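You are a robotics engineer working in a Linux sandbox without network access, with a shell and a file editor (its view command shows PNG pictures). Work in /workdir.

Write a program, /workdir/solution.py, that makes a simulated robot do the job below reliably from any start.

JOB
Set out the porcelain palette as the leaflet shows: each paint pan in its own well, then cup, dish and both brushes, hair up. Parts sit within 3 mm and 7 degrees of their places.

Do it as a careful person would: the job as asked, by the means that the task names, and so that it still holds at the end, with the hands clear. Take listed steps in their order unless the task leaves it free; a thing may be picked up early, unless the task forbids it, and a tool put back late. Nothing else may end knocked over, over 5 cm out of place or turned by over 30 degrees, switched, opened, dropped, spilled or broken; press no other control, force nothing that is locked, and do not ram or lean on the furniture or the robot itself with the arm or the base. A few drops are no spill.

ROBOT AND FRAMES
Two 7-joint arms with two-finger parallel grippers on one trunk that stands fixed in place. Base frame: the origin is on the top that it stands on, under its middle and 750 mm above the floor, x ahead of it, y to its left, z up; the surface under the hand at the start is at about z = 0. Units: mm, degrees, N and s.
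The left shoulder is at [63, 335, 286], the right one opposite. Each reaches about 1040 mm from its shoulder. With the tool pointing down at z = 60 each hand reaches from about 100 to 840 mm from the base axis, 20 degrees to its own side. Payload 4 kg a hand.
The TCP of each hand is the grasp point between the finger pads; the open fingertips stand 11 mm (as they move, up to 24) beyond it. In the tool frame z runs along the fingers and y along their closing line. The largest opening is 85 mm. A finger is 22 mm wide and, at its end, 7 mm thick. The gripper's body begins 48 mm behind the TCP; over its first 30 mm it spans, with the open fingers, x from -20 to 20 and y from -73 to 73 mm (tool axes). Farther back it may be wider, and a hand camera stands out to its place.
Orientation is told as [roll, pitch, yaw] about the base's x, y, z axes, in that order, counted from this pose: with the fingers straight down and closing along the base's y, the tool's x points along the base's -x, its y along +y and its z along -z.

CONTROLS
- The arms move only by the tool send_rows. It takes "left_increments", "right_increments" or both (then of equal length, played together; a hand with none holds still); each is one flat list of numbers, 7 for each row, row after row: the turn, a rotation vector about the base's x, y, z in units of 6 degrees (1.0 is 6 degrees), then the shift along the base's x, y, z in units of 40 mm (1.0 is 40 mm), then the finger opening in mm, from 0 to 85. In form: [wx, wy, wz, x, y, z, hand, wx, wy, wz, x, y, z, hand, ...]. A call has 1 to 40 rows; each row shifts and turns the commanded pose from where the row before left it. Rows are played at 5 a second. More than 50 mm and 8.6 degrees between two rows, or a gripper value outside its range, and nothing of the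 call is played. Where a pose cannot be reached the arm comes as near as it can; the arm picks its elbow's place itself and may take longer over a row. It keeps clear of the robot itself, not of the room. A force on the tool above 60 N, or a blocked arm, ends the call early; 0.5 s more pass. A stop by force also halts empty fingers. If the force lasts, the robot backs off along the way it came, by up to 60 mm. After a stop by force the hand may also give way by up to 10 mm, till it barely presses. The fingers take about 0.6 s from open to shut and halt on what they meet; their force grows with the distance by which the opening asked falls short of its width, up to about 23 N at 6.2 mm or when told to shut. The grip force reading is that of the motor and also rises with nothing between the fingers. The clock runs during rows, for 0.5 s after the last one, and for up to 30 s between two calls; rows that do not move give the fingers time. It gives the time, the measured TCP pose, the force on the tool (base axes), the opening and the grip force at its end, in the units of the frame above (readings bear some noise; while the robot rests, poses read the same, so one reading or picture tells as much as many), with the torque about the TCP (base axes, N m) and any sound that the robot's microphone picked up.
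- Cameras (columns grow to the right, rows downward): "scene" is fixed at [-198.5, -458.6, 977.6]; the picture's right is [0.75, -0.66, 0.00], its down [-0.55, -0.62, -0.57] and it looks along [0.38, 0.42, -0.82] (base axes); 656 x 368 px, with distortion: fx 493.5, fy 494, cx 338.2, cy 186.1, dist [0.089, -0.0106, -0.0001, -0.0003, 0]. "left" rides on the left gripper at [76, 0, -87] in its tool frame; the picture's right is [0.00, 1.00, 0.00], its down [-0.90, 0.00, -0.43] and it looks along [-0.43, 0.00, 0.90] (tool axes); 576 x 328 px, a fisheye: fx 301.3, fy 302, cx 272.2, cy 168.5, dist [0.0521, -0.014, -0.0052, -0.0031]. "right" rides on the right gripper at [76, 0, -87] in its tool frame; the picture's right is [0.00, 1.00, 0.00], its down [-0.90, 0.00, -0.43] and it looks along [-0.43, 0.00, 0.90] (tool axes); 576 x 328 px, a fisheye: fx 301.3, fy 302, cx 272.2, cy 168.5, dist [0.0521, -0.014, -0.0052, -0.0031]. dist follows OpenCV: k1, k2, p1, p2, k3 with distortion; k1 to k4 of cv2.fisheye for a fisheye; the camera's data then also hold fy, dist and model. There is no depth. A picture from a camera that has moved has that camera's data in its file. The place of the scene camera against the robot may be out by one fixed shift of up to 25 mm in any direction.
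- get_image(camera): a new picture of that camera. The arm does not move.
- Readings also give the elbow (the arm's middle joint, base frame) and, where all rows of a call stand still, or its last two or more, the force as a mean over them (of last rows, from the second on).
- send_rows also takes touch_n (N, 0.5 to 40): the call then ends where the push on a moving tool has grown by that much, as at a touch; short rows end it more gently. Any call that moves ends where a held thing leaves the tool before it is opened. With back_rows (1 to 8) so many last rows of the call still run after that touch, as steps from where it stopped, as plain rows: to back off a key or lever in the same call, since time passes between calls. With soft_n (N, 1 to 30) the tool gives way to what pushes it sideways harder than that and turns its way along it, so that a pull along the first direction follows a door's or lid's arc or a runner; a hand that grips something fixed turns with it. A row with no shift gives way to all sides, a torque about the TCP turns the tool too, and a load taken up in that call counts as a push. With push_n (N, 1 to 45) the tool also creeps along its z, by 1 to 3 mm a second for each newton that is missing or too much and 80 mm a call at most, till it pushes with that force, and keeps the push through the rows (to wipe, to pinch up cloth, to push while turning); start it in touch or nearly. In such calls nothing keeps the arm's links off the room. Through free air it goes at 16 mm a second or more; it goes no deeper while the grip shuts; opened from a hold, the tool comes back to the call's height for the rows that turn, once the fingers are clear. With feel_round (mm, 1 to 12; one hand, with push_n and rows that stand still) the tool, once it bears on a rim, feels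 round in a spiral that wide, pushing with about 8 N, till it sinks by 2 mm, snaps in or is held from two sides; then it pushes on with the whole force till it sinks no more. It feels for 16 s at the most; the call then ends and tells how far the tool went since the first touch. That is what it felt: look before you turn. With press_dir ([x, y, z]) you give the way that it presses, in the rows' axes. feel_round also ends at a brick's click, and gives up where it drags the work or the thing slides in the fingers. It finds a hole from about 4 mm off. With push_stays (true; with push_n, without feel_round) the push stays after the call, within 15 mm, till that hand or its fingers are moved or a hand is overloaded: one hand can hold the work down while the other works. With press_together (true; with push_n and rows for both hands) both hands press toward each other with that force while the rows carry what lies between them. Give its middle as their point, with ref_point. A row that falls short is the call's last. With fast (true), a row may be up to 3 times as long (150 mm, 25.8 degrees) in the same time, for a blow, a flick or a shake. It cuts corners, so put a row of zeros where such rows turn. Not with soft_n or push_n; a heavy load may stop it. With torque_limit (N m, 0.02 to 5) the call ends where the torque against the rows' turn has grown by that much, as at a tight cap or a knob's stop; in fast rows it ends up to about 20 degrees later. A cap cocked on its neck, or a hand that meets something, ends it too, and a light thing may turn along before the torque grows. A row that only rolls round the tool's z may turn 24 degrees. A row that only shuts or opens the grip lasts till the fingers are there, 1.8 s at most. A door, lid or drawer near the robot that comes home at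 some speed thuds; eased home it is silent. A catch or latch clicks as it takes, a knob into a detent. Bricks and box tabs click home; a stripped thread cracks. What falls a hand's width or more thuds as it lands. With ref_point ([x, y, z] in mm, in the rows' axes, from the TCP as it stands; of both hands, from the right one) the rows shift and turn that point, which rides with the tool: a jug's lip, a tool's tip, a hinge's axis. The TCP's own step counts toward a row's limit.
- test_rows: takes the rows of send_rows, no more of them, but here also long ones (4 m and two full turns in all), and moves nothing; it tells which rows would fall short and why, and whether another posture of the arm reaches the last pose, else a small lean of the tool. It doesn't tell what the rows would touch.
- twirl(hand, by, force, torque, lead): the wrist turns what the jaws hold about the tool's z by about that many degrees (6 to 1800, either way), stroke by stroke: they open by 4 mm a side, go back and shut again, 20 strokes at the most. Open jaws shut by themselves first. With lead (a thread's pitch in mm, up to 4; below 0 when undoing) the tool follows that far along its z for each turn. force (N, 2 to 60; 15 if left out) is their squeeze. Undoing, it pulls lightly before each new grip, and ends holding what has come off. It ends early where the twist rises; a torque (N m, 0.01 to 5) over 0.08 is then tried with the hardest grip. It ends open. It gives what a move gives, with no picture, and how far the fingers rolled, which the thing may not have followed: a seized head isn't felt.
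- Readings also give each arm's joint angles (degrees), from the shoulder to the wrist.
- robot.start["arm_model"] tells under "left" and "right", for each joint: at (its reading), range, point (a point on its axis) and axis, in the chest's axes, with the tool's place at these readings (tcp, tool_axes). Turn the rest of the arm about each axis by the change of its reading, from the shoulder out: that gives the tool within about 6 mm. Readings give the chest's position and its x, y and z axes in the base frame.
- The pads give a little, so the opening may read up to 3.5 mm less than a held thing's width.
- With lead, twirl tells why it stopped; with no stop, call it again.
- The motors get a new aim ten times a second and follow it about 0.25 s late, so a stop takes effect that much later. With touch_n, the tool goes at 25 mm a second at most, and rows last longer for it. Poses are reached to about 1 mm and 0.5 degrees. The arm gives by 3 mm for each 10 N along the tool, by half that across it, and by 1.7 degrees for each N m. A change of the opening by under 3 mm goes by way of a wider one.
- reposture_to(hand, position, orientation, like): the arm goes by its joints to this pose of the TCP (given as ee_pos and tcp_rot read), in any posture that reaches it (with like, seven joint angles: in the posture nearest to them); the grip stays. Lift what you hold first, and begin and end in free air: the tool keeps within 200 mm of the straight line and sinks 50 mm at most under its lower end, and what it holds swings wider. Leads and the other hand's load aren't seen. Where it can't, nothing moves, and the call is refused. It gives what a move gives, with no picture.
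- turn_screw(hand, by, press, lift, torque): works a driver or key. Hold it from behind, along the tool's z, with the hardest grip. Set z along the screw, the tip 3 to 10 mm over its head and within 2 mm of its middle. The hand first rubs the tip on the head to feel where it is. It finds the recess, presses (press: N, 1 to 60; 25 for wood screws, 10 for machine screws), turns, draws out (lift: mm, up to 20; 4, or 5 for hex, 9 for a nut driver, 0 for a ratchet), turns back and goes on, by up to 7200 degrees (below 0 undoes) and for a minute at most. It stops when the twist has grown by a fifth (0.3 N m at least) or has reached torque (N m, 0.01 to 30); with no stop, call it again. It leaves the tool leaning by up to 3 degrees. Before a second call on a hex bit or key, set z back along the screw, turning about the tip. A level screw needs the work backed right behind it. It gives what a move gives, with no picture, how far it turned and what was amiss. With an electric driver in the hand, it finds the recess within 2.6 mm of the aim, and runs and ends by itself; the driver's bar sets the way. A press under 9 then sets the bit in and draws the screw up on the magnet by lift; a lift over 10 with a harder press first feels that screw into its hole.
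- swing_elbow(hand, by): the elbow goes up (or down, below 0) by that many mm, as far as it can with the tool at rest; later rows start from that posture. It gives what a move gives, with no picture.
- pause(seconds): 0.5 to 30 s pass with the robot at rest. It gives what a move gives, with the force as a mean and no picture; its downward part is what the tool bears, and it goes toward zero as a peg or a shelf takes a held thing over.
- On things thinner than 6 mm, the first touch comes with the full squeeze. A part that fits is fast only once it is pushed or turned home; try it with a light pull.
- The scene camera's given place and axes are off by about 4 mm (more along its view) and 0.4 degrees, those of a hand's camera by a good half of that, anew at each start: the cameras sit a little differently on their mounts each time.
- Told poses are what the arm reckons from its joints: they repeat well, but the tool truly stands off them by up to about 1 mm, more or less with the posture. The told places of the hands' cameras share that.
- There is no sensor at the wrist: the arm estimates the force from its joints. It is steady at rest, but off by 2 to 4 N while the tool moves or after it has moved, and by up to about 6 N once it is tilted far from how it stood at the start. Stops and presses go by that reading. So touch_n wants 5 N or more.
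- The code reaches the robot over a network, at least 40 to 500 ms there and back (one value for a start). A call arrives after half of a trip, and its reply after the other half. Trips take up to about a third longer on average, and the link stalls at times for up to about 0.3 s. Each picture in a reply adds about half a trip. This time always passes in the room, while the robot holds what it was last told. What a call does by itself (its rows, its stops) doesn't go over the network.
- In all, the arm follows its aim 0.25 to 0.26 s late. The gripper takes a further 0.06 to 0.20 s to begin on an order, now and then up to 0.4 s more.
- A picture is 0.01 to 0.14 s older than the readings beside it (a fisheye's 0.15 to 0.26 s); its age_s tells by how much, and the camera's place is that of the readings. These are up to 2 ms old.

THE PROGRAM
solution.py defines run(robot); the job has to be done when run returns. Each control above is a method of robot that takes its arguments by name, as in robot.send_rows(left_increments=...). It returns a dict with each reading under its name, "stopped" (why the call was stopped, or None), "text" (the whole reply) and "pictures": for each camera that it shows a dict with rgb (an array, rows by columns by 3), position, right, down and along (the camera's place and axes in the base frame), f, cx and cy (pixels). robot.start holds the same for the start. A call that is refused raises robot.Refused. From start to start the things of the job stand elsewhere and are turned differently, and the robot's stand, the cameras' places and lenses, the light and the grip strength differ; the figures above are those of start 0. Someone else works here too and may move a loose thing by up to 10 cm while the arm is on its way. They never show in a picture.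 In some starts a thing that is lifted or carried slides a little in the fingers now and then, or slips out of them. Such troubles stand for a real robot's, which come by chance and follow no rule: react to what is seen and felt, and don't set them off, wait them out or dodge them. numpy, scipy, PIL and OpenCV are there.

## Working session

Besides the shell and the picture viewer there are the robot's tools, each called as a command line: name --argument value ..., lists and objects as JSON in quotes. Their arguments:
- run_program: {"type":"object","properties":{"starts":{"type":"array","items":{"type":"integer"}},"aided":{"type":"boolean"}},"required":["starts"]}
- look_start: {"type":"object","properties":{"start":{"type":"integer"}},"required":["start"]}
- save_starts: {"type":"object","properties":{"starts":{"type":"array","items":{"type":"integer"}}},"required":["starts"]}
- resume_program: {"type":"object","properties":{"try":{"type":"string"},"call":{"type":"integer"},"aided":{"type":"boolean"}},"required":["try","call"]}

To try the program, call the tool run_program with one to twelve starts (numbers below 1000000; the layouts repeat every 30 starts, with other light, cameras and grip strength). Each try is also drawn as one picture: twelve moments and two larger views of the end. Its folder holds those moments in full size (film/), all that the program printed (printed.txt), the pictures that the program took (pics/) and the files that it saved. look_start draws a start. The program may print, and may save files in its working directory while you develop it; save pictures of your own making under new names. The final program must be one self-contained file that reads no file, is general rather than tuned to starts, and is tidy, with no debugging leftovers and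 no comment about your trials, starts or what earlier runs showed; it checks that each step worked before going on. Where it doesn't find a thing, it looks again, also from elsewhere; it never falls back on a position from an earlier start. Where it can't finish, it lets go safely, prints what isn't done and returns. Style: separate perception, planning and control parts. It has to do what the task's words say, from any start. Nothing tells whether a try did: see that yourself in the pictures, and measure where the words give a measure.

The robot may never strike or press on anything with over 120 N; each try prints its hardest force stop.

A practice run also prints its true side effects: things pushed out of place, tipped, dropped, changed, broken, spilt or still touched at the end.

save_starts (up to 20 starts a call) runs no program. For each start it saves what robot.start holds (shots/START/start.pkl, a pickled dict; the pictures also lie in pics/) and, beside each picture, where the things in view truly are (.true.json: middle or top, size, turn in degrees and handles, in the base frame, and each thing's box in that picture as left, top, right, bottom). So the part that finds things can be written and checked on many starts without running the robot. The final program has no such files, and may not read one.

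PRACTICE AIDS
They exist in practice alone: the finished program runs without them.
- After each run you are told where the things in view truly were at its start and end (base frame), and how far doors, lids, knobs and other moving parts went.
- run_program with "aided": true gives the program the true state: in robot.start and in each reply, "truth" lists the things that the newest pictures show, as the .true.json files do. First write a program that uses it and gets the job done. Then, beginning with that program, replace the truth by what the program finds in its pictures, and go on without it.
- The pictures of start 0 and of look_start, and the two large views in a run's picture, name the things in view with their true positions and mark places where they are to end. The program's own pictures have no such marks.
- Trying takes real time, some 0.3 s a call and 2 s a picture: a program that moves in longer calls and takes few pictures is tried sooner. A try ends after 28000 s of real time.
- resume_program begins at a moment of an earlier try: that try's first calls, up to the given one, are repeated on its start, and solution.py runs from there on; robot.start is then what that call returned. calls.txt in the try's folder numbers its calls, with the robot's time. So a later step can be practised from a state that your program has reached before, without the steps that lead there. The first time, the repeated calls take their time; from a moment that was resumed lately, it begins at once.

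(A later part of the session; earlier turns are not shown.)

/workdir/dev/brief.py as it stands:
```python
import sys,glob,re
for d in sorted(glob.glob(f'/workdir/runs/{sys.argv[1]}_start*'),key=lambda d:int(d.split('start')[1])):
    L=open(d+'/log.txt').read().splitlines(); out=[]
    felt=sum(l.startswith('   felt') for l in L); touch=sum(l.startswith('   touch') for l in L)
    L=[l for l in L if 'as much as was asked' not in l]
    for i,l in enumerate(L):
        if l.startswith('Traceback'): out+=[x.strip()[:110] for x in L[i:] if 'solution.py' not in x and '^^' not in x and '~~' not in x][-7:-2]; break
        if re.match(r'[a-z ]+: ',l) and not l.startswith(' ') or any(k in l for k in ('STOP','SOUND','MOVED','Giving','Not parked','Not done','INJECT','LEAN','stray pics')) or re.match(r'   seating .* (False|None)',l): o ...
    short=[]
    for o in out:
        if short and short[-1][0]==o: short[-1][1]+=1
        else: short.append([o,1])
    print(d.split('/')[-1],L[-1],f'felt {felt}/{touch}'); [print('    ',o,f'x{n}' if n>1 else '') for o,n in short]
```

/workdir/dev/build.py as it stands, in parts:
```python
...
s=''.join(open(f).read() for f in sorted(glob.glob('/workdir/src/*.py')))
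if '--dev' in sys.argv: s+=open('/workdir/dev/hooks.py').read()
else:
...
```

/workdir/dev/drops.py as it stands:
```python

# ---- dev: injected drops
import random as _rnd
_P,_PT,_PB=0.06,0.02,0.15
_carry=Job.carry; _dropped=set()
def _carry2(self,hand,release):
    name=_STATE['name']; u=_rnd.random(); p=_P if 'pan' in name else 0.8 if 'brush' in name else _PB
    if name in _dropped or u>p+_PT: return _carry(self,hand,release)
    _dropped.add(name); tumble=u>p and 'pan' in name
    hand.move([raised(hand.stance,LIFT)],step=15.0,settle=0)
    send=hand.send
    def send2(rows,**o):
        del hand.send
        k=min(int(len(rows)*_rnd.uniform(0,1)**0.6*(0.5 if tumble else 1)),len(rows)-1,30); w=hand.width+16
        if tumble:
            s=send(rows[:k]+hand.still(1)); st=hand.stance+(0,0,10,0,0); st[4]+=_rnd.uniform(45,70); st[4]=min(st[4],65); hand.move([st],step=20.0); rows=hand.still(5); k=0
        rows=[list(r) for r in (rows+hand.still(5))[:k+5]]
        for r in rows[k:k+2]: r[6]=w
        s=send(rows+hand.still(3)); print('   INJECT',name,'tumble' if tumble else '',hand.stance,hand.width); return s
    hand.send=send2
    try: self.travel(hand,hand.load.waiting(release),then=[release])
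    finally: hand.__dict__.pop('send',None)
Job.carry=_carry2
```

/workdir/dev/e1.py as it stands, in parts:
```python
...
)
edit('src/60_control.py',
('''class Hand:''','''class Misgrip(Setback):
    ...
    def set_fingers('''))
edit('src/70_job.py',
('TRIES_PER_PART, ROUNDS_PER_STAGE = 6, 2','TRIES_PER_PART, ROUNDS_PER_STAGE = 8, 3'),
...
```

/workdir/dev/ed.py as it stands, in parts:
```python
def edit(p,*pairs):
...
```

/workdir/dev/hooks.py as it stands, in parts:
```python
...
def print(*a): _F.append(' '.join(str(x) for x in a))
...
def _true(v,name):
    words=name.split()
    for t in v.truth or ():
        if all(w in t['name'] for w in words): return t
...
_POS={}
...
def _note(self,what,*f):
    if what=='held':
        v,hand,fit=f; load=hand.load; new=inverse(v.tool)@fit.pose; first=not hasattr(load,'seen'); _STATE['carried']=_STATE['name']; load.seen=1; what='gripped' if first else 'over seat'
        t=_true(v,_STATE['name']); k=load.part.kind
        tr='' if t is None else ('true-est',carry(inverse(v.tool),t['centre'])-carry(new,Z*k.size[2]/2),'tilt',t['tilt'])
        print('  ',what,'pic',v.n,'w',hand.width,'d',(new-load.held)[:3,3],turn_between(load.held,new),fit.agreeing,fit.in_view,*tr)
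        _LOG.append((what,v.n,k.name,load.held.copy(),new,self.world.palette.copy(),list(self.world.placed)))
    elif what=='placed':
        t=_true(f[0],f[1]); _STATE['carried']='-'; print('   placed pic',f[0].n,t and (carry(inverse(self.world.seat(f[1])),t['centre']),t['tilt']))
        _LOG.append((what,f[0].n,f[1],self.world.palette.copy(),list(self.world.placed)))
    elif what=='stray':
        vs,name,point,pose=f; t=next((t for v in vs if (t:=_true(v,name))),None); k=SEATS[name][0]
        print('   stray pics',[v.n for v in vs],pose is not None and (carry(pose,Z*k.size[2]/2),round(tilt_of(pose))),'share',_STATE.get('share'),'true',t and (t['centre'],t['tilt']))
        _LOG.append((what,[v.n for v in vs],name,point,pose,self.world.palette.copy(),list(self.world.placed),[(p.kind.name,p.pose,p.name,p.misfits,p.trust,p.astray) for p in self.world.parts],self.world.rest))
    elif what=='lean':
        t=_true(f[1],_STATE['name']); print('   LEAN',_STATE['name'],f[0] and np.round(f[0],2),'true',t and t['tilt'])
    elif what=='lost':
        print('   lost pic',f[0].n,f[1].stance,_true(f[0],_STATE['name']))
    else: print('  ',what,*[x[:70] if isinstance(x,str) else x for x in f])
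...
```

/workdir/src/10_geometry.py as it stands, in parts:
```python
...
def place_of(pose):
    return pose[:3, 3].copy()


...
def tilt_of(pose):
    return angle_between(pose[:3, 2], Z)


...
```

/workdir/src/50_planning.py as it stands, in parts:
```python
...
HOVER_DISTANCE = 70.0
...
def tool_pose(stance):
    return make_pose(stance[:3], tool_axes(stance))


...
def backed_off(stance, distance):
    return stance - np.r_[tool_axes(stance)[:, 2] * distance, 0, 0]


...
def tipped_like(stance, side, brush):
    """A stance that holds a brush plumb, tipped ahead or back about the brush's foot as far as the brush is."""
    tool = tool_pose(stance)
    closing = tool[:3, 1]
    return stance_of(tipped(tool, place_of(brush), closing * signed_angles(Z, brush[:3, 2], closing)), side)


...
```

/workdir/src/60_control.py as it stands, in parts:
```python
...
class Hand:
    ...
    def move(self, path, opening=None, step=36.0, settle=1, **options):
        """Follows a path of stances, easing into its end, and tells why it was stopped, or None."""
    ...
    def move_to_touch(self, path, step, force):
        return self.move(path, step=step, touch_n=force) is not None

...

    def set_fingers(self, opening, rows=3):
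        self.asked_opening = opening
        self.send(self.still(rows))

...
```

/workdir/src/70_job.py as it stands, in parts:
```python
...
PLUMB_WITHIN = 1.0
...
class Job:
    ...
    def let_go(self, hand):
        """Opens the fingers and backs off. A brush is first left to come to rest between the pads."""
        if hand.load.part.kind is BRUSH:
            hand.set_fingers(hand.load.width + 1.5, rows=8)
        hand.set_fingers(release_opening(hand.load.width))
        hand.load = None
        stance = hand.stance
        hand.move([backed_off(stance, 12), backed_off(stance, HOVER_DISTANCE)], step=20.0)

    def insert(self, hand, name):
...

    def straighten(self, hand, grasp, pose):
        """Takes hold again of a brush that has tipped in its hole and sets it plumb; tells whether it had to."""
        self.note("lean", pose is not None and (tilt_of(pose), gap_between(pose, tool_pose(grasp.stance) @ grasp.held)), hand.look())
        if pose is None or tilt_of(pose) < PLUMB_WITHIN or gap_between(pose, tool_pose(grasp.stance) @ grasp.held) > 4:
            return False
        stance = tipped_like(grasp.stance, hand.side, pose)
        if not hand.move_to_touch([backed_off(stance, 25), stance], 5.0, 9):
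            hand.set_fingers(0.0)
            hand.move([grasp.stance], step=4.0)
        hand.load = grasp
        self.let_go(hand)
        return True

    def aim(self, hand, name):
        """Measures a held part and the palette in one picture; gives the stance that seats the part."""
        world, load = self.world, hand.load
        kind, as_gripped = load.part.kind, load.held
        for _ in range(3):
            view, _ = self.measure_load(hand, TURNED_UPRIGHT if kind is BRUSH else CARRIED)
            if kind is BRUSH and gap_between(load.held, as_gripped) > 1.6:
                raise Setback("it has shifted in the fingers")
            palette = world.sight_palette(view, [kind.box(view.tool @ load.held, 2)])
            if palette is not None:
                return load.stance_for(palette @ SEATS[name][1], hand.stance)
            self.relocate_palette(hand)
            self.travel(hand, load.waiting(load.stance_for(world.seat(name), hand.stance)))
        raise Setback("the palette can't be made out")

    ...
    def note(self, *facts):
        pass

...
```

View /workdir/view/a.png

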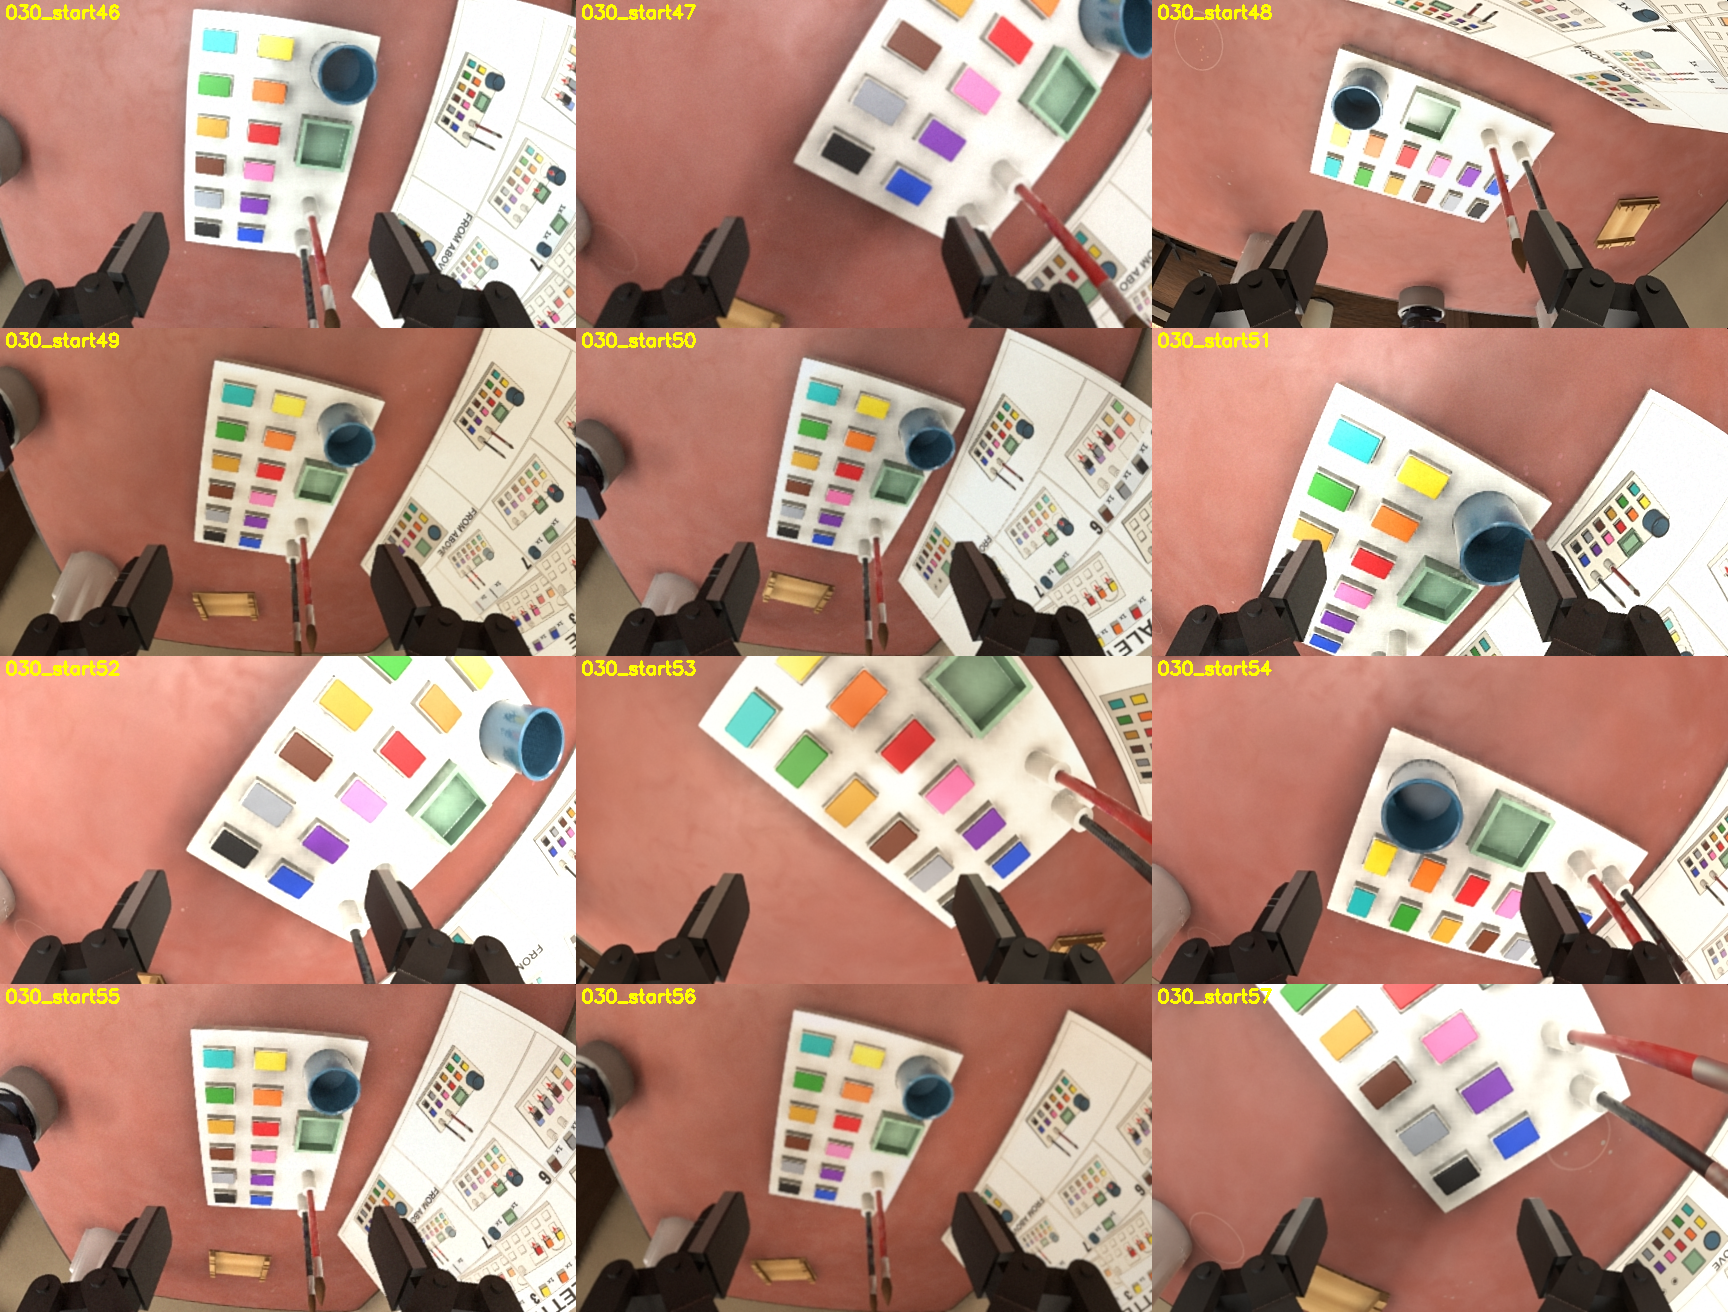

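```bash
cd /workdir/dev; python3 - <<'E'
from ed import edit
edit('src/60_control.py',
('''    def set_fingers(self''','''    def back_off(self):
        self.move([backed_off(self.stance, distance) for distance in (12, HOVER_DISTANCE)], step=20.0)

    def set_fingers(self'''))
edit('src/70_job.py',
('''        stance = hand.stance
        hand.move([backed_off(stance, 12), backed_off(stance, HOVER_DISTANCE)], step=20.0)
''','''        hand.back_off()
'''),
(('    def straighten(self','    def aim(self'),'''    def straighten(self, hand, grasp, pose):
        """Takes hold again of a brush that has tipped in its hole and sets it plumb; tells whether it had to."""
        self.note("lean", pose, grasp)
        foot = place_of(tool_pose(grasp.stance) @ grasp.held)
        if pose is None or tilt_of(pose) < PLUMB_WITHIN or np.linalg.norm((place_of(pose) - foot)[:2]) > 4:
            return False
        stance = tipped_like(grasp.stance, hand.side, pose)
        if hand.move_to_touch([backed_off(stance, 25), stance], 5.0, 9):
            hand.back_off()
        else:
            hand.set_fingers(0.0)
            hand.load = grasp
            hand.move([grasp.stance], step=4.0)
            self.let_go(hand)
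        return True

'''))
edit('dev/hooks.py',
('''        t=_true(f[1],_STATE['name']); print('   LEAN',_STATE['name'],f[0] and np.round(f[0],2),'true',t and t['tilt'])''',
 '''        t=next((t for n,t in _POS.items() if all(w in n for w in _STATE['name'].split())),None); print('   LEAN',_STATE['name'],f[0] is not None and round(tilt_of(f[0]),2),'true',t and t['tilt'])'''))
E
cd ..; cat src/34_search.py src/36_strays.py; cat dev/build.py
```

```text
# ----------------------------------------------------------------------------
# Perception: searching views for things
# ----------------------------------------------------------------------------


def level_grid(low, high, step, height):
    """Points over the table; the first index runs along x and the second along y."""
    x, y = np.meshgrid(np.arange(low[0], high[0], step), np.arange(low[1], high[1], step), indexing="ij")
    return np.stack([x, y, np.full_like(x, height)], -1)


def share_of_views(views, grid, test, blockers=()):
    """For each point, the share of the views in which its colour passes a test; NaN if unseen."""
    passed, seen = np.zeros(grid.shape[:2]), np.zeros(grid.shape[:2])
    for view in views:
        sees = view.sees(grid, blockers)
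        seen += sees
        passed += sees & test(view.colours(grid))
    return np.where(seen > 0, passed / np.maximum(seen, 1), np.nan)


def best_pattern(grid, values, patches, yaws):
    """Where a pattern of patches (x, y, length, width, weight) collects most of a map's values."""
    step = grid[1, 0, 0] - grid[0, 0, 0]
    best = (-np.inf, None)
    for yaw in yaws:
        reach = int(max(math.hypot(abs(x) + length / 2, abs(y) + width / 2)
                        for x, y, length, width, _ in patches) / step) + 1
        local = carry(turn(-Z * yaw), level_grid((-reach, -reach), (reach + 1, reach + 1), 1.0, 0) * step)
        kernel = 0
        for x, y, length, width, weight in patches:
            cover = np.clip(((length / 2, width / 2) - np.abs(local[..., :2] - (x, y))) / step + 0.5, 0, 1).prod(-1)
            kernel = kernel + weight * cover / cover.sum()
        scores = cv2.filter2D(values.astype(np.float32), -1, kernel.astype(np.float32), borderType=cv2.BORDER_CONSTANT)
        index = np.unravel_index(scores.argmax(), scores.shape)
        if scores[index] > best[0]:
            best = (float(scores[index]), flat_pose(*grid[index][:2], 0, yaw))
    return best


def find_table(views):
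    """The table's low and high corners in x and y, as far as the views show it."""
    grid = level_grid((100, -1100), (1100, 1100), 6.0, 0)
    labels, _ = ndimage.label(ndimage.binary_opening(share_of_views(views, grid, is_table) > 0.55, iterations=2))
    if not labels.any():
        return None
    top = labels == np.bincount(labels[labels > 0]).argmax()
    x = grid[top.sum(1) > 0.25 * top.sum(1).max(), 0, 0]
    y = grid[0, top.sum(0) > 0.35 * top.sum(0).max(), 1]
    return np.array([0.0, y.min()]), np.array([x.max(), y.max()])


def find_leaflet(views, table):
    """The middle of the leaflet's lower edge, with x pointing behind it."""
    grid = level_grid(*table, 3.0, 0)
    white = np.nan_to_num(share_of_views(views, grid, is_white))
    ends = [(10, sign * (LEAFLET_WIDTH / 2 + 15), 20, 30, -0.2) for sign in (1, -1)]
    patches = [(10, 0, 20, LEAFLET_WIDTH, 1.0), (-10, 0, 20, LEAFLET_WIDTH, -0.6)] + ends
    score, foot = best_pattern(grid, white, patches, np.arange(-30, 31, 2))
    return foot if score > 0.5 else None


def find_palette(views, table, blockers):
    """The palette's rough pose: a white oblong, turned so that its sockets' holes fall on dark spots."""
    grid = level_grid(*table, 3.0, PALETTE_TOP)
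    white = np.nan_to_num(share_of_views(views, grid, is_white, blockers), nan=0.3)
    length, width = PALETTE.size[:2]
    patches = [(0, 0, length - 40, width - 40, 0.2)]
    for sign, (inset, weight) in itertools.product((1, -1), ((-6, 0.2), (6, -0.25))):
        patches += [(sign * (length / 2 + inset), 0, 12, width, weight),
                    (0, sign * (width / 2 + inset), length, 12, weight)]
    score, pose = best_pattern(grid, white, patches, np.arange(0, 180, 2))
    if score < 0.45:
        return None

    def hole_darkness(palette):
        total = 0.0
        for view, name in itertools.product(views, BRUSH_NAMES):
            around = level_grid((-10, -10), (11, 11), 2.0, SOCKET_TOP) + np.r_[SEATS[name][1][:2, 3], 0]
            points = carry(palette, around)
            if view.sees(points, blockers).all():
                brightness = view.colours(points)[..., 1]
                total += 1 - np.percentile(brightness, 5) / np.percentile(brightness, 80)
        return total

    return max((pose, pose @ turn(Z * 180)), key=hole_darkness)


class EdgeMap:
    """A view seen from above, with its edges as complex numbers of twice their direction."""

    HEIGHT, STEP, BORDER = 15.0, 1.5, 60

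    def __init__(self, view, table):
        self.eye = view.eye
        border = self.STEP * self.BORDER
        reach = min(1.3 * self.eye[2], 480) + border
        low = np.maximum(self.eye[:2] - reach, table[0] - border)
        high = np.maximum(np.minimum(self.eye[:2] + reach, table[1] + border), low + 20)
        coarse = level_grid(low, high, 4 * self.STEP, self.HEIGHT)
        self.grid = cv2.resize(coarse, None, fx=4, fy=4)
        rgb = view.sample(cv2.resize(view.project(coarse).astype(np.float32), None, fx=8, fy=8))
        rgb = cv2.GaussianBlur(rgb, (0, 0), 1.0)
        along_y, along_x = (cv2.Sobel(rgb, -1, *order, scale=0.25 / self.STEP) for order in ((1, 0), (0, 1)))
        parts = [cv2.transform(part, np.ones((1, 3))) for part in (along_x ** 2 - along_y ** 2, 2 * along_x * along_y)]
        real, imaginary, self.rgb = (cv2.resize(image, self.grid.shape[1::-1], interpolation=cv2.INTER_AREA)
                                     for image in (*parts, rgb))
        self.strength = np.hypot(real, imaginary)
        self.field = (real + 1j * imaginary) / (self.strength + 15.0)
        on_table = ((self.grid[..., :2] > low + border) & (self.grid[..., :2] < high - border - 12)).all(-1)
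        self.usable = on_table & (cv2.resize(view.frames(coarse).astype(np.float32), None, fx=4, fy=4) > 0.99)

    def nearby(self, values, width):
        """The mean of a map over a square of that many mm round each point."""
        return ndimage.uniform_filter(np.asarray(values, np.float32), int(width / self.STEP) | 1)

    def matches(self, sides, height, yaws, seeds, least, apart, plain=()):
        """Flat poses at which all sides of an outline lie on edges, and the plain points on none."""
        scale = (self.eye[2] - self.HEIGHT) / max(self.eye[2] - height, 0.6 * self.eye[2])
        cells = np.flatnonzero(seeds & self.usable)

        def at(values, points):
            offsets = np.round(points[:, :2] * scale / self.STEP).astype(int) @ (values.shape[1], 1)
            return values.ravel().take(offsets[:, None] + cells, mode="clip")

        rough = self.strength / (self.strength + 400.0)
        best, best_yaw = np.zeros(len(cells)), np.zeros(len(cells))
        for yaw in yaws:
            spin = turn(Z * yaw)
            scores = []
            for side in sides:
                expected = ((carry(spin, side[:, 2]) @ (1, -1j, 0)) ** 2).astype(np.complex64)
                scores.append((at(self.field, carry(spin, side[:, 0])) * expected[:, None]).real.mean(0))
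            score = 0.6 * np.mean(scores, 0) + 0.4 * np.min(scores, 0)
            if len(plain):
                score -= 0.5 * at(rough, carry(spin, plain)).mean(0)
            best_yaw[score > best] = yaw
            best = np.maximum(best, score)
        places = self.eye + (self.grid.reshape(-1, 3)[cells] - self.eye) / scale
        found = []
        while len(best) and best.max() > least:
            index = best.argmax()
            found.append((float(best[index]), flat_pose(*places[index, :2], 0, best_yaw[index])))
            best[np.linalg.norm(places - places[index], axis=1) < apart] = 0
        return found


def sides_of(outline):
    """The straight sides of a rectangle's outline."""
    return [outline[outline[:, 2] @ out > 0.5] for out in (X, -X, Y, -Y)]


def lying(flat, axis_height):
    """The pose of a brush whose handle has its middle at a flat pose, with the hair along its x."""
    return flat @ shift(-HANDLE_LENGTH / 2, 0, axis_height) @ turn(Y * 90)


@dataclass
class Sighting:
    kind: Kind
    pose: np.ndarray
    distance: float
    name: str = None
    misfits: np.ndarray = None
    faint: bool = False


FLAT_SPREAD = (4, 4, 0.01, 0.01, 0.01, 8)


def table_around(view, kind, pose, blockers):
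    """The share of a ring round a thing that shows bare table, and the table's colour there."""
    ring = carry(pose, rectangle(Z * kind.size[2] / 2, kind.size[0] + 26, kind.size[1] + 26, 3.0)[:, 0])
    colours = view.colours(ring)[view.sees(ring, [*blockers, kind.box(pose, 2)])]
    bare = colours[is_table(colours)]
    return len(bare) / max(len(colours), 12), np.median(bare, 0) if len(bare) else None


def shows_whole(view, kind, pose, blockers):
    outline = np.concatenate([edges for edges, _ in SHAPES[kind](carry(inverse(pose), view.eye))])
    return view.slant(place_of(pose)) < 52 and view.sees(carry(pose, outline[:, 0]), blockers).mean() > 0.93


def standing_candidates(edges, kind):
    bare = edges.nearby(is_table(edges.rgb), 90) > 0.3
    if kind is PAN:
        seeds = bare & (edges.nearby(edges.strength, 5) < 500) & (edges.nearby(np.abs(edges.field), 36) > 0.2)
        sides = sides_of(rectangle(0 * Z, 20.0, 31.0, 5.0))
        return edges.matches(sides, 15.0, range(0, 180, 10), seeds, 0.3, 17, PAINT_CORE[::3])
    if kind is DISH:
        seeds = bare & (edges.nearby(is_pale(edges.rgb), 40) > 0.6)
        return edges.matches(sides_of(rectangle(0 * Z, 48.0, 48.0, 7.0)), 20.0, range(0, 90, 6), seeds, 0.6, 40)
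    seeds = bare & (edges.nearby(is_bluish(edges.rgb), 55) > 0.1)
    return edges.matches(np.split(circle(0 * Z, 24.0, 36), 6), 50.0, [0], seeds, 0.65, 40)


def sight_standing(view, kind, guess, strength, blockers):
    """The sighting of a pan, the cup or the dish on the table, if a closer check bears a guess out."""
    bare, table_colour = table_around(view, kind, guess, blockers)
    if bare < 0.5 or not shows_whole(view, kind, guess, blockers):
        return None
    distance = gap_between(view.pose, guess)
    reach = 900 / distance + 1
    fit = fit_pose(view, SHAPES[kind], guess, FLAT_SPREAD, (reach, reach / 2 + 1, 2), blockers)
    faint = strength < 0.45 or strength + fit.support < 1.1
    if faint and (kind is not PAN or strength + fit.support < 0.75):
        return None
    pose = fit.pose if gap_between(fit.pose, guess) < 5 else guess
    if kind is not PAN:
        return Sighting(kind, pose, distance, kind.name)
    paint = np.median(view.colours(carry(pose, PAINT_CORE)), 0)
    return Sighting(kind, pose, distance, misfits=paint_misfits(paint, table_colour), faint=faint)


def spot_brushes(view, edges, blockers):
    """Sightings of brushes that lie on their rest or on the table."""
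    flanks = sides_of(rectangle(0 * Z, HANDLE_LENGTH, BRUSH.size[0], 8.0))[2:]
    sides = [half for flank in flanks for half in np.array_split(flank, 2)]
    sightings = []
    for name, is_handle in zip(BRUSH_NAMES, (is_scarlet, is_black)):
        handle = is_handle(edges.rgb)
        seeds = handle & (edges.nearby(handle, 24) < 0.6)
        guesses = []
        for _, flat in edges.matches(sides, edges.HEIGHT, np.arange(0, 180, 2.5), seeds, 0.6, 20):
            beside = carry(flat, [(x, y, edges.HEIGHT) for x in range(-40, 41, 5) for y in (-12, 12)])
            height = AXIS_ON_REST if is_wood(view.colours(beside)).mean() > 0.4 else BRUSH.size[0] / 2
            flat[:2, 3] += (flat[:2, 3] - view.eye[:2]) * (edges.HEIGHT - height) / (view.eye[2] - edges.HEIGHT)
            guesses += [brush_along(view, flat @ turn(Z * angle), height, is_handle) for angle in (0, 180)]
        score, guess = max(guesses, key=lambda entry: entry[0], default=(0, None))
        if score > 0.6 and shows_whole(view, BRUSH, guess, blockers):
            fit = fit_pose(view, brush_shape, guess, (0.01, 3, 3, 2, 0.01, 0.01), (5, 4, 3, 2), blockers,
                           pivot=guess @ shift(z=HANDLE_LENGTH / 2))
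            if fit.support > 0.4:
                sightings.append(Sighting(BRUSH, fit.pose, gap_between(view.pose, fit.pose), name))
    return sightings


def brush_along(view, flat, axis_height, is_handle):
    """Slides along a line to where a whole handle ends in a bright ferrule; gives a score and the pose."""
    colours = view.colours(carry(flat, level_grid((-140, -3), (190, 3.1), 1.0, axis_height)))
    handle, brightness = is_handle(colours).mean(1) > 0.25, np.log(colours[:, 1:-1, 2].mean(1) + 10)
    starts = np.arange(10, 150)

    def mean(values, first, last):
        return values[starts[:, None] + np.arange(first, last)].mean(1)

    length, ferrule_end = round(HANDLE_LENGTH), round(FERRULE_END)
    ferrule = mean(brightness, length, ferrule_end)
    steps = [ferrule - mean(brightness, first, first + 10) for first in (length - 10, ferrule_end)]
    whole = mean(handle, 0, length) ** 3 * (1 - mean(handle, -12, -4))
    scores = (np.min(steps, 0) + np.mean(steps, 0)) * whole
    return scores.max(), lying(flat @ shift(starts[scores.argmax()] - 140.5 + length / 2), axis_height)


def spot_things(view, table, blockers):
    """All that a view shows; of two sightings that overlap, the larger or clearer one counts."""
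    edges = EdgeMap(view, table)
    sightings = spot_brushes(view, edges, blockers)
    taken = [BRUSH.box(sighting.pose, 6) for sighting in sightings]
    for kinds in ((CUP, DISH), (PAN,)):
        candidates = [(*candidate, kind) for kind in kinds for candidate in standing_candidates(edges, kind)]
        for strength, guess, kind in sorted(candidates, key=lambda candidate: -candidate[0]):
            if any(box.hides(view.eye, carry(guess, Z * (kind.size[2] - 1))) for box in taken):
                continue
            sighting = sight_standing(view, kind, guess, strength, blockers)
            sightings += [sighting] if sighting else []
            if (sighting and not sighting.faint) or strength > 0.7:
                taken.append(kind.box(guess, 6))
    return sightings


# ----------------------------------------------------------------------------
# Perception: finding a part that has fallen and may lie in any pose
# ----------------------------------------------------------------------------

OTHER_FACES = [turn(axis * angle) for axis, angle in ((X, 90), (X, -90), (Y, 90), (Y, -90), (Y, 180))]


class Skin:
    """Patches all over a part, about its middle: places, outward directions, areas, and which are coloured."""

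    def __init__(self, kind):
        size = np.array(kind.size) * ((0.88, 0.88, 1) if kind.same_at is ANY_TURN else 1)
        counts = np.maximum(np.round(size / max(np.median(size) / 4.5, 5.0)), 1).astype(int)
        patches = []
        for axis, sign in itertools.product(range(3), (1, -1)):
            spans = [((np.arange(count) + 0.5) / count - 0.5) * length for count, length in zip(counts, size)]
            spans[axis] = [sign * size[axis] / 2]
            area = np.delete(size / counts, axis).prod()
            patches += [(*point, *sign * np.eye(3)[axis], area) for point in itertools.product(*spans)]
        patches = np.array(patches, np.float32)
        patches = patches[patches[:, 2] + size[2] / 2 < FERRULE_END]
        self.points, self.outward, self.areas = patches[:, :3], patches[:, 3:6], patches[:, 6]
        heights = self.points[:, 2] + size[2] / 2
        self.coloured = heights > PAINT_TOP if kind is PAN else heights < HANDLE_LENGTH


class StrayMap:
    """What it speaks for, in one view, if a white or a coloured patch covers a place on the table."""

    STEP = 1.5

    def __init__(self, view, name, low, high, palette, known):
        self.eye, self.low = view.eye.astype(np.float32), np.asarray(low, np.float32)
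        self.grid = level_grid(low, high, self.STEP, 0)
        rgb, seen, on_palette = view.colours(self.grid), view.sees(self.grid, known), palette.hides(view.eye, self.grid)
        table = view.table_colour(self.grid)
        white, ground = unlikeness_to_white(rgb, table), unlikeness(rgb, table)
        coloured = unlikeness(rgb, light_on(table) * COLOURS[name])
        usual = np.where(on_palette, white, ground)
        gains = [np.clip((np.minimum(usual, 30) - misfit) / 6, -1, 1) * seen for misfit in (white, coloured)]
        gains = [np.where(gain > 0, gain * np.clip(0.5 + (other - own) / 6, 0.2, 1), gain)
                 for gain, own, other in zip(gains, (white, coloured), (coloured, white))]
        self.gains = np.pad(np.array(gains, np.float32)[:, 1:-1, 1:-1], ((0, 0), (1, 1), (1, 1)))

    def odd_places(self, heights, random):
        """Points at those heights that lie before something that is neither table nor palette."""
        odd = ndimage.uniform_filter(self.gains.max(0), 4).ravel().clip(0) ** 4 + 1e-9
        places = self.grid.reshape(-1, 3)[random.choice(len(odd), len(heights), p=odd / odd.sum(dtype=float))]
        return places + (self.eye - places) * heights[:, None] / self.eye[2]

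    def gain_and_area(self, skin, points, outward):
        """For each pose of a skin: the sum of the gains under its patches, and the area that they cover."""
        sight = self.eye - points
        scale = self.eye[2] / sight[..., 2]
        area = skin.areas * np.maximum((sight * outward).sum(-1), 0) * scale ** 3 / self.eye[2]
        cells = np.round((self.eye[:2] - sight[..., :2] * scale[..., None] - self.low) / self.STEP).astype(int)
        x, y = np.moveaxis(np.clip(cells, 0, np.array(self.gains.shape[1:]) - 1), -1, 0)
        return (area * self.gains[skin.coloured.astype(int), x, y]).sum(-1), area.sum(-1)


def share_explained(maps, kind, pose):
    """How well a part at a pose explains what is odd in some views, from -1 to 1."""
    skin = Skin(kind)
    points, outward = carry(pose @ shift(z=kind.size[2] / 2), skin.points), skin.outward @ pose[:3, :3].T
    gain, area = np.sum([each.gain_and_area(skin, points, outward) for each in maps], 0)
    return gain / area


def fit_stray(maps, kind):
    """The pose in which a part best explains what is odd in some views.

    Many likely poses are drawn; the best are kept and varied, by less in each round.
    """
    random, skin, count = np.random.default_rng(0), Skin(kind), 6000 // len(maps) * len(maps)
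    faces = [turn(Y * 90)] if kind is BRUSH else [np.eye(4)] * 3 + OTHER_FACES * (kind is PAN)
    turns = (Rotation.from_rotvec(Z * random.uniform(0, 360, (count, 1)), degrees=True)
             * Rotation.from_rotvec(random.normal(0, 4 if kind is BRUSH else 12, (count, 3)), degrees=True)
             * Rotation.from_matrix(np.array(faces)[random.integers(len(faces), size=count), :3, :3]))
    heights = min(kind.size) / 2 + random.uniform(0, 22, count // len(maps))
    middles = np.concatenate([each.odd_places(heights, random) for each in maps])
    for spread in np.geomspace(1, 0.08, 16):
        axes = turns.as_matrix().transpose(0, 2, 1).astype(np.float32)
        points, outward = skin.points @ axes + middles[:, None].astype(np.float32), skin.outward @ axes
        gain, area = np.sum([each.gain_and_area(skin, points, outward) for each in maps], 0)
        lowest = points[..., 2].min(1)
        unsupported = np.maximum(-lowest, 0) + np.maximum(lowest - 26, 0)
        on_edge = 1 - np.abs(axes[:, :, 2]).max(1)
        scores = gain - area * (unsupported / 20 + 0.3 * on_edge)
        best = np.argsort(-scores)[:120]
        pose = make_pose(middles[best[0]], axes[best[0]].T)
        kept = np.tile(best, 12)
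        jitter = random.normal(0, spread, (len(kept), 6)) * (np.arange(len(kept)) >= len(best))[:, None]
        middles = middles[kept] + jitter[:, :3] * 4 + axes[kept, 2] * jitter[:, :1] * 12 * (kind is BRUSH)
        turns = Rotation.from_rotvec(jitter[:, 3:] * (5 if kind is BRUSH else 15), degrees=True) * turns[kept]
    return pose @ shift(z=-kind.size[2] / 2)


import glob,sys,re
s=''.join(open(f).read() for f in sorted(glob.glob('/workdir/src/*.py')))
if '--dev' in sys.argv: s+=open('/workdir/dev/hooks.py').read()
else:
    s=s.replace('    def note(self, *facts):\n        pass\n\n','')
    s=re.sub(r'(?m)^ +self\.note\(.*\n','',s)
if '--drops' in sys.argv: s+=open('/workdir/dev/drops.py').read()
compile(s,'solution.py','exec'); open('/workdir/solution.py','w').write(s); print(len(s.splitlines()),'lines')
```

```bash
cd /workdir; python3 dev/build.py --dev; echo "
PLUMB_WITHIN = -1.0" >> solution.py; tail -3 solution.py
```

```text
2487 lines
    open('log.txt','w').write('\n'.join(_F)+'\n')

PLUMB_WITHIN = -1.0
```

run_program --starts '[58,59,35,44]' --aided true

```text
start 58: the program ran to its end; ended at 931 s after 508 calls; force stops 0; side effects: none; picture: runs/031_start58/film.png
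truly, at the start (base frame, mm): porcelain palette middle [321.0, 170.0, 23.0], turned -87.0 degrees; yellow paint pan middle [372.0, -4.0, 8.0], turned 27.0 degrees; orange paint pan middle [180.0, 230.0, 8.0], turned 141.0 degrees; red paint pan middle [351.0, -112.0, 8.0], turned -61.0 degrees; pink paint pan middle [217.0, 417.0, 8.0], turned -161.0 degrees; purple paint pan middle [450.0, 235.0, 8.0], turned 159.0 degrees; blue paint pan middle [178.0, 158.0, 8.0], turned -175.0 degrees; teal paint pan middle [361.0, 366.0, 8.0], turned 151.0 degrees; green paint pan middle [98.0, 68.0, 8.0], turned -21.0 degrees; ochre paint pan middle [170.0, -177.0, 8.0], turned -81.0 degrees; brown paint pan middle [278.0, -45.0, 8.0], turned 27.0 degrees; grey paint pan middle [292.0, 456.0, 8.0], turned 74.0 degrees; black paint pan middle [163.0, 381.0, 8.0], turned 101.0 degrees; water cup middle [480.0, 545.0, 25.0], turned -157.0 degrees; mixing dish middle [389.0, 471.0, 10.0], turned -51.0 degrees; red mop brush middle [303.0, -221.0, 20.0], turned -92.0 degrees
truly, at the end (base frame, mm): porcelain palette middle [321.0, 169.0, 23.0], turned -87.0 degrees; yellow paint pan middle [308.0, 271.0, 17.0], turned 93.0 degrees; orange paint pan middle [310.0, 230.0, 17.0], turned 93.0 degrees; red paint pan middle [312.0, 189.0, 17.0], turned -88.0 degrees; pink paint pan middle [314.0, 148.0, 17.0], turned 93.0 degrees; purple paint pan middle [315.0, 107.0, 17.0], turned 92.0 degrees; blue paint pan middle [317.0, 66.0, 17.0], turned 92.0 degrees; teal paint pan middle [257.0, 269.0, 17.0], turned 93.0 degrees; green paint pan middle [258.0, 228.0, 17.0], turned -87.0 degrees; ochre paint pan middle [261.0, 187.0, 17.0], turned -87.0 degrees; brown paint pan middle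 [263.0, 146.0, 17.0], turned -87.0 degrees; grey paint pan middle [265.0, 105.0, 17.0], turned 92.0 degrees; black paint pan middle [266.0, 64.0, 17.0], turned -87.0 degrees; water cup middle [369.0, 264.0, 35.0], turned -154.0 degrees; mixing dish middle [372.0, 189.0, 20.0], turned -87.0 degrees; red mop brush middle [375.0, 115.0, 105.0], turned -104.0 degrees

start 59: the program ran to its end; ended at 958 s after 575 calls; force stops 0; side effects: none; picture: runs/031_start59/film.png
truly, at the start (base frame, mm): porcelain palette middle [284.0, 40.0, 23.0], turned 98.0 degrees; yellow paint pan middle [502.0, -424.0, 8.0], turned -31.0 degrees; orange paint pan middle [289.0, 254.0, 8.0], turned -82.0 degrees; red paint pan middle [437.0, -40.0, 8.0], turned -175.0 degrees; pink paint pan middle [601.0, 348.0, 8.0], turned -10.0 degrees; purple paint pan middle [173.0, 451.0, 8.0], turned 113.0 degrees; blue paint pan middle [426.0, -92.0, 8.0], turned -93.0 degrees; teal paint pan middle [56.0, 252.0, 8.0], turned 143.0 degrees; green paint pan middle [153.0, -165.0, 8.0], turned 18.0 degrees; ochre paint pan middle [306.0, -196.0, 8.0], turned 6.0 degrees; brown paint pan middle [542.0, -235.0, 8.0], turned -88.0 degrees; grey paint pan middle [462.0, 95.0, 8.0], turned -24.0 degrees; black paint pan middle [138.0, 251.0, 8.0], turned 56.0 degrees; water cup middle [337.0, 476.0, 25.0], turned 137.0 degrees; mixing dish middle [425.0, 268.0, 10.0], turned 116.0 degrees; red mop brush middle [322.0, -352.0, 20.0], turned -83.0 degrees
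truly, at the end (base frame, mm): porcelain palette middle [284.0, 40.0, 23.0], turned 98.0 degrees; yellow paint pan middle [308.0, -60.0, 17.0], turned -81.0 degrees; orange paint pan middle [302.0, -20.0, 17.0], turned -82.0 degrees; red paint pan middle [295.0, 21.0, 17.0], turned 99.0 degrees; pink paint pan middle [289.0, 61.0, 17.0], turned -82.0 degrees; purple paint pan middle [284.0, 102.0, 17.0], turned 99.0 degrees; blue paint pan middle [278.0, 142.0, 17.0], turned -82.0 degrees; teal paint pan middle [358.0, -52.0, 17.0], turned -81.0 degrees; green paint pan middle [352.0, -12.0, 17.0], turned 98.0 degrees; ochre paint pan middle [346.0, 28.0, 17.0], turned 99.0 degrees; brown paint pan middle [340.0, 69.0, 17.0], turned -81.0 degrees; grey paint pan middle [334.0, 110.0, 17.0], turned -81.0 degrees; black paint pan middle [328.0, 150.0, 17.0], turned 98.0 degrees; water cup middle [247.0, -59.0, 35.0], turned 132.0 degrees; mixing dish middle [236.0, 15.0, 20.0], turned 99.0 degrees; red mop brush middle [225.0, 88.0, 105.0], turned -119.0 degrees

start 35: the program ran to its end; ended at 950 s after 482 calls; force stops 0; side effects: none; picture: runs/031_start35/film.png
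truly, at the start (base frame, mm): porcelain palette middle [370.0, -140.0, 23.0], turned -90.0 degrees; yellow paint pan middle [422.0, -337.0, 8.0], turned 107.0 degrees; orange paint pan middle [434.0, 206.0, 8.0], turned 144.0 degrees; red paint pan middle [541.0, -418.0, 8.0], turned -44.0 degrees; pink paint pan middle [146.0, -99.0, 8.0], turned -129.0 degrees; purple paint pan middle [493.0, 169.0, 8.0], turned -120.0 degrees; blue paint pan middle [490.0, -129.0, 8.0], turned -47.0 degrees; teal paint pan middle [371.0, 207.0, 8.0], turned 44.0 degrees; green paint pan middle [496.0, -247.0, 8.0], turned -172.0 degrees; ochre paint pan middle [172.0, -426.0, 8.0], turned 60.0 degrees; brown paint pan middle [219.0, -263.0, 8.0], turned -144.0 degrees; grey paint pan middle [447.0, 120.0, 8.0], turned 60.0 degrees; black paint pan middle [224.0, 281.0, 8.0], turned 55.0 degrees; water cup middle [136.0, 165.0, 25.0], turned 163.0 degrees; mixing dish middle [226.0, 40.0, 10.0], turned -45.0 degrees; red mop brush middle [330.0, -525.0, 20.0], turned -94.0 degrees
truly, at the end (base frame, mm): porcelain palette middle [370.0, -140.0, 23.0], turned -90.0 degrees; yellow paint pan middle [361.0, -37.0, 17.0], turned 89.0 degrees; orange paint pan middle [361.0, -79.0, 17.0], turned 90.0 degrees; red paint pan middle [361.0, -119.0, 17.0], turned 90.0 degrees; pink paint pan middle [361.0, -160.0, 17.0], turned -90.0 degrees; purple paint pan middle [361.0, -201.0, 17.0], turned -90.0 degrees; blue paint pan middle [361.0, -242.0, 17.0], turned -90.0 degrees; teal paint pan middle [310.0, -37.0, 17.0], turned 90.0 degrees; green paint pan middle [310.0, -78.0, 17.0], turned -89.0 degrees; ochre paint pan middle [310.0, -120.0, 17.0], turned 90.0 degrees; brown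 paint pan middle [310.0, -160.0, 17.0], turned -90.0 degrees; grey paint pan middle [310.0, -202.0, 17.0], turned 90.0 degrees; black paint pan middle [310.0, -242.0, 17.0], turned 90.0 degrees; water cup middle [421.0, -48.0, 35.0], turned 163.0 degrees; mixing dish middle [421.0, -122.0, 20.0], turned -90.0 degrees; red mop brush middle [421.0, -196.0, 105.0], turned -166.0 degrees

start 44: the program ran to its end; ended at 885 s after 483 calls; force stops 0; side effects: none; picture: runs/031_start44/film.png
truly, at the start (base frame, mm): porcelain palette middle [387.0, 34.0, 23.0], turned -114.0 degrees; yellow paint pan middle [413.0, -448.0, 8.0], turned 49.0 degrees; orange paint pan middle [283.0, 263.0, 8.0], turned 41.0 degrees; red paint pan middle [201.0, -32.0, 8.0], turned -21.0 degrees; pink paint pan middle [147.0, 282.0, 8.0], turned 162.0 degrees; purple paint pan middle [265.0, 364.0, 8.0], turned 53.0 degrees; blue paint pan middle [471.0, -227.0, 8.0], turned -32.0 degrees; teal paint pan middle [134.0, 156.0, 8.0], turned -152.0 degrees; green paint pan middle [218.0, -179.0, 8.0], turned 157.0 degrees; ochre paint pan middle [194.0, 71.0, 8.0], turned 123.0 degrees; brown paint pan middle [372.0, -343.0, 8.0], turned 126.0 degrees; grey paint pan middle [400.0, 406.0, 8.0], turned 15.0 degrees; black paint pan middle [188.0, 220.0, 8.0], turned -57.0 degrees; water cup middle [392.0, 254.0, 25.0], turned 119.0 degrees; mixing dish middle [510.0, 309.0, 10.0], turned 67.0 degrees; red mop brush middle [250.0, -350.0, 20.0], turned -69.0 degrees
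truly, at the end (base frame, mm): porcelain palette middle [387.0, 34.0, 23.0], turned -114.0 degrees; yellow paint pan middle [421.0, 132.0, 17.0], turned 66.0 degrees; orange paint pan middle [404.0, 95.0, 17.0], turned 66.0 degrees; red paint pan middle [388.0, 57.0, 17.0], turned 66.0 degrees; pink paint pan middle [371.0, 19.0, 17.0], turned -114.0 degrees; purple paint pan middle [355.0, -18.0, 17.0], turned 67.0 degrees; blue paint pan middle [338.0, -56.0, 17.0], turned -113.0 degrees; teal paint pan middle [375.0, 152.0, 17.0], turned -114.0 degrees; green paint pan middle [358.0, 114.0, 17.0], turned -114.0 degrees; ochre paint pan middle [342.0, 77.0, 17.0], turned 66.0 degrees; brown paint pan middle [324.0, 39.0, 17.0], turned 66.0 degrees; grey paint pan middle [308.0, 2.0, 17.0], turned 66.0 degrees; black paint pan middle [292.0, -36.0, 17.0], turned -114.0 degrees; water cup middle [471.0, 98.0, 35.0], turned 125.0 degrees; mixing dish middle [442.0, 30.0, 20.0], turned 66.0 degrees; red mop brush middle [412.0, -37.0, 105.0], turned -150.0 degrees
```

```bash
cd /workdir; python3 dev/brief.py 031 | grep -v "seating .* pic"
```

```text
031_start35 END 949.5 16 cpu 38 felt 0/16
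     LEAN red brush 0.03 true 0 
     LEAN red brush 0.62 true 0 
     LEAN red brush 0.33 true 0 
     LEAN red brush 0.26 true 0 
     LEAN red brush 0.18 true 0 
     LEAN black brush 0.46 true 90 
     LEAN black brush 0.26 true 90 
     LEAN black brush 0.43 true 90 
     LEAN black brush 0.45 true 90 
     LEAN black brush 0.3 true 90 
031_start44 END 884.6 16 cpu 40 felt 0/16
     LEAN red brush 0.13 true 0 
     LEAN red brush 0.21 true 0 
     LEAN red brush 0.14 true 0 
     LEAN red brush 0.22 true 0 
     LEAN red brush 0.11 true 0 
     LEAN black brush 0.23 true 90 
     LEAN black brush 0.53 true 90 
     LEAN black brush 0.38 true 90 
     LEAN black brush 0.17 true 90 
     LEAN black brush 0.29 true 90 
031_start58 END 931.3 16 cpu 39 felt 1/16
     LEAN red brush 0.43 true 0 
     LEAN red brush 0.26 true 0 
     LEAN red brush 0.14 true 0 
     LEAN red brush 0.3 true 0 
     LEAN red brush 0.38 true 0 
     LEAN black brush 0.53 true None 
     LEAN black brush 0.27 true None 
     LEAN black brush 0.26 true None 
     LEAN black brush 0.55 true None 
     LEAN black brush 0.18 true None 
031_start59 END 958.2 16 cpu 48 felt 0/16
     LEAN red brush 1.08 true 1 
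     LEAN red brush 0.4 true 1 
     LEAN red brush 0.42 true 0 
     LEAN red brush 0.38 true 0 
     LEAN red brush 0.5 true 0 
     LEAN black brush 0.1 true None 
     LEAN black brush 0.96 true None 
     LEAN black brush 0.57 true None 
     LEAN black brush 1.11 true None 
     LEAN black brush 0.2 true None 
```

```bash
cd /workdir; grep -h -E "^[a-z ]+: |^Giving|^Not " runs/0{14,15,16,17,18,19,20,21,22,23,24,25,30,31}_start*/log.txt | sed -E 's/^[a-z]+( pan| brush)?: //; s/[0-9.]+ mm/N mm/' | cut -c1-90 | sort | uniq -c | sort -rn; grep -l -E "held up|Giving" runs/*/log.txt
```

```text
     42 it slipped from the fingers
     37 no hand can take it to its place
     23 the fingers closed to N mm
     18 it isn't where it was seen
     13 it doesn't go into its seat
      3 it isn't in its seat
      3 it has shifted in the fingers
      2 Not done: brown pan
      1 close up, it has another colour
      1 Not done: red pan, dish
      1 Not done: red pan, cup
      1 Not done: red pan
      1 Not done: black brush
runs/013_start33/log.txt
grep: runs/019_start*/log.txt: No such file or directory
grep: runs/020_start*/log.txt: No such file or directory
grep: runs/021_start*/log.txt: No such file or directory
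grep: runs/022_start*/log.txt: No such file or directory
grep: runs/024_start*/log.txt: No such file or directory
```

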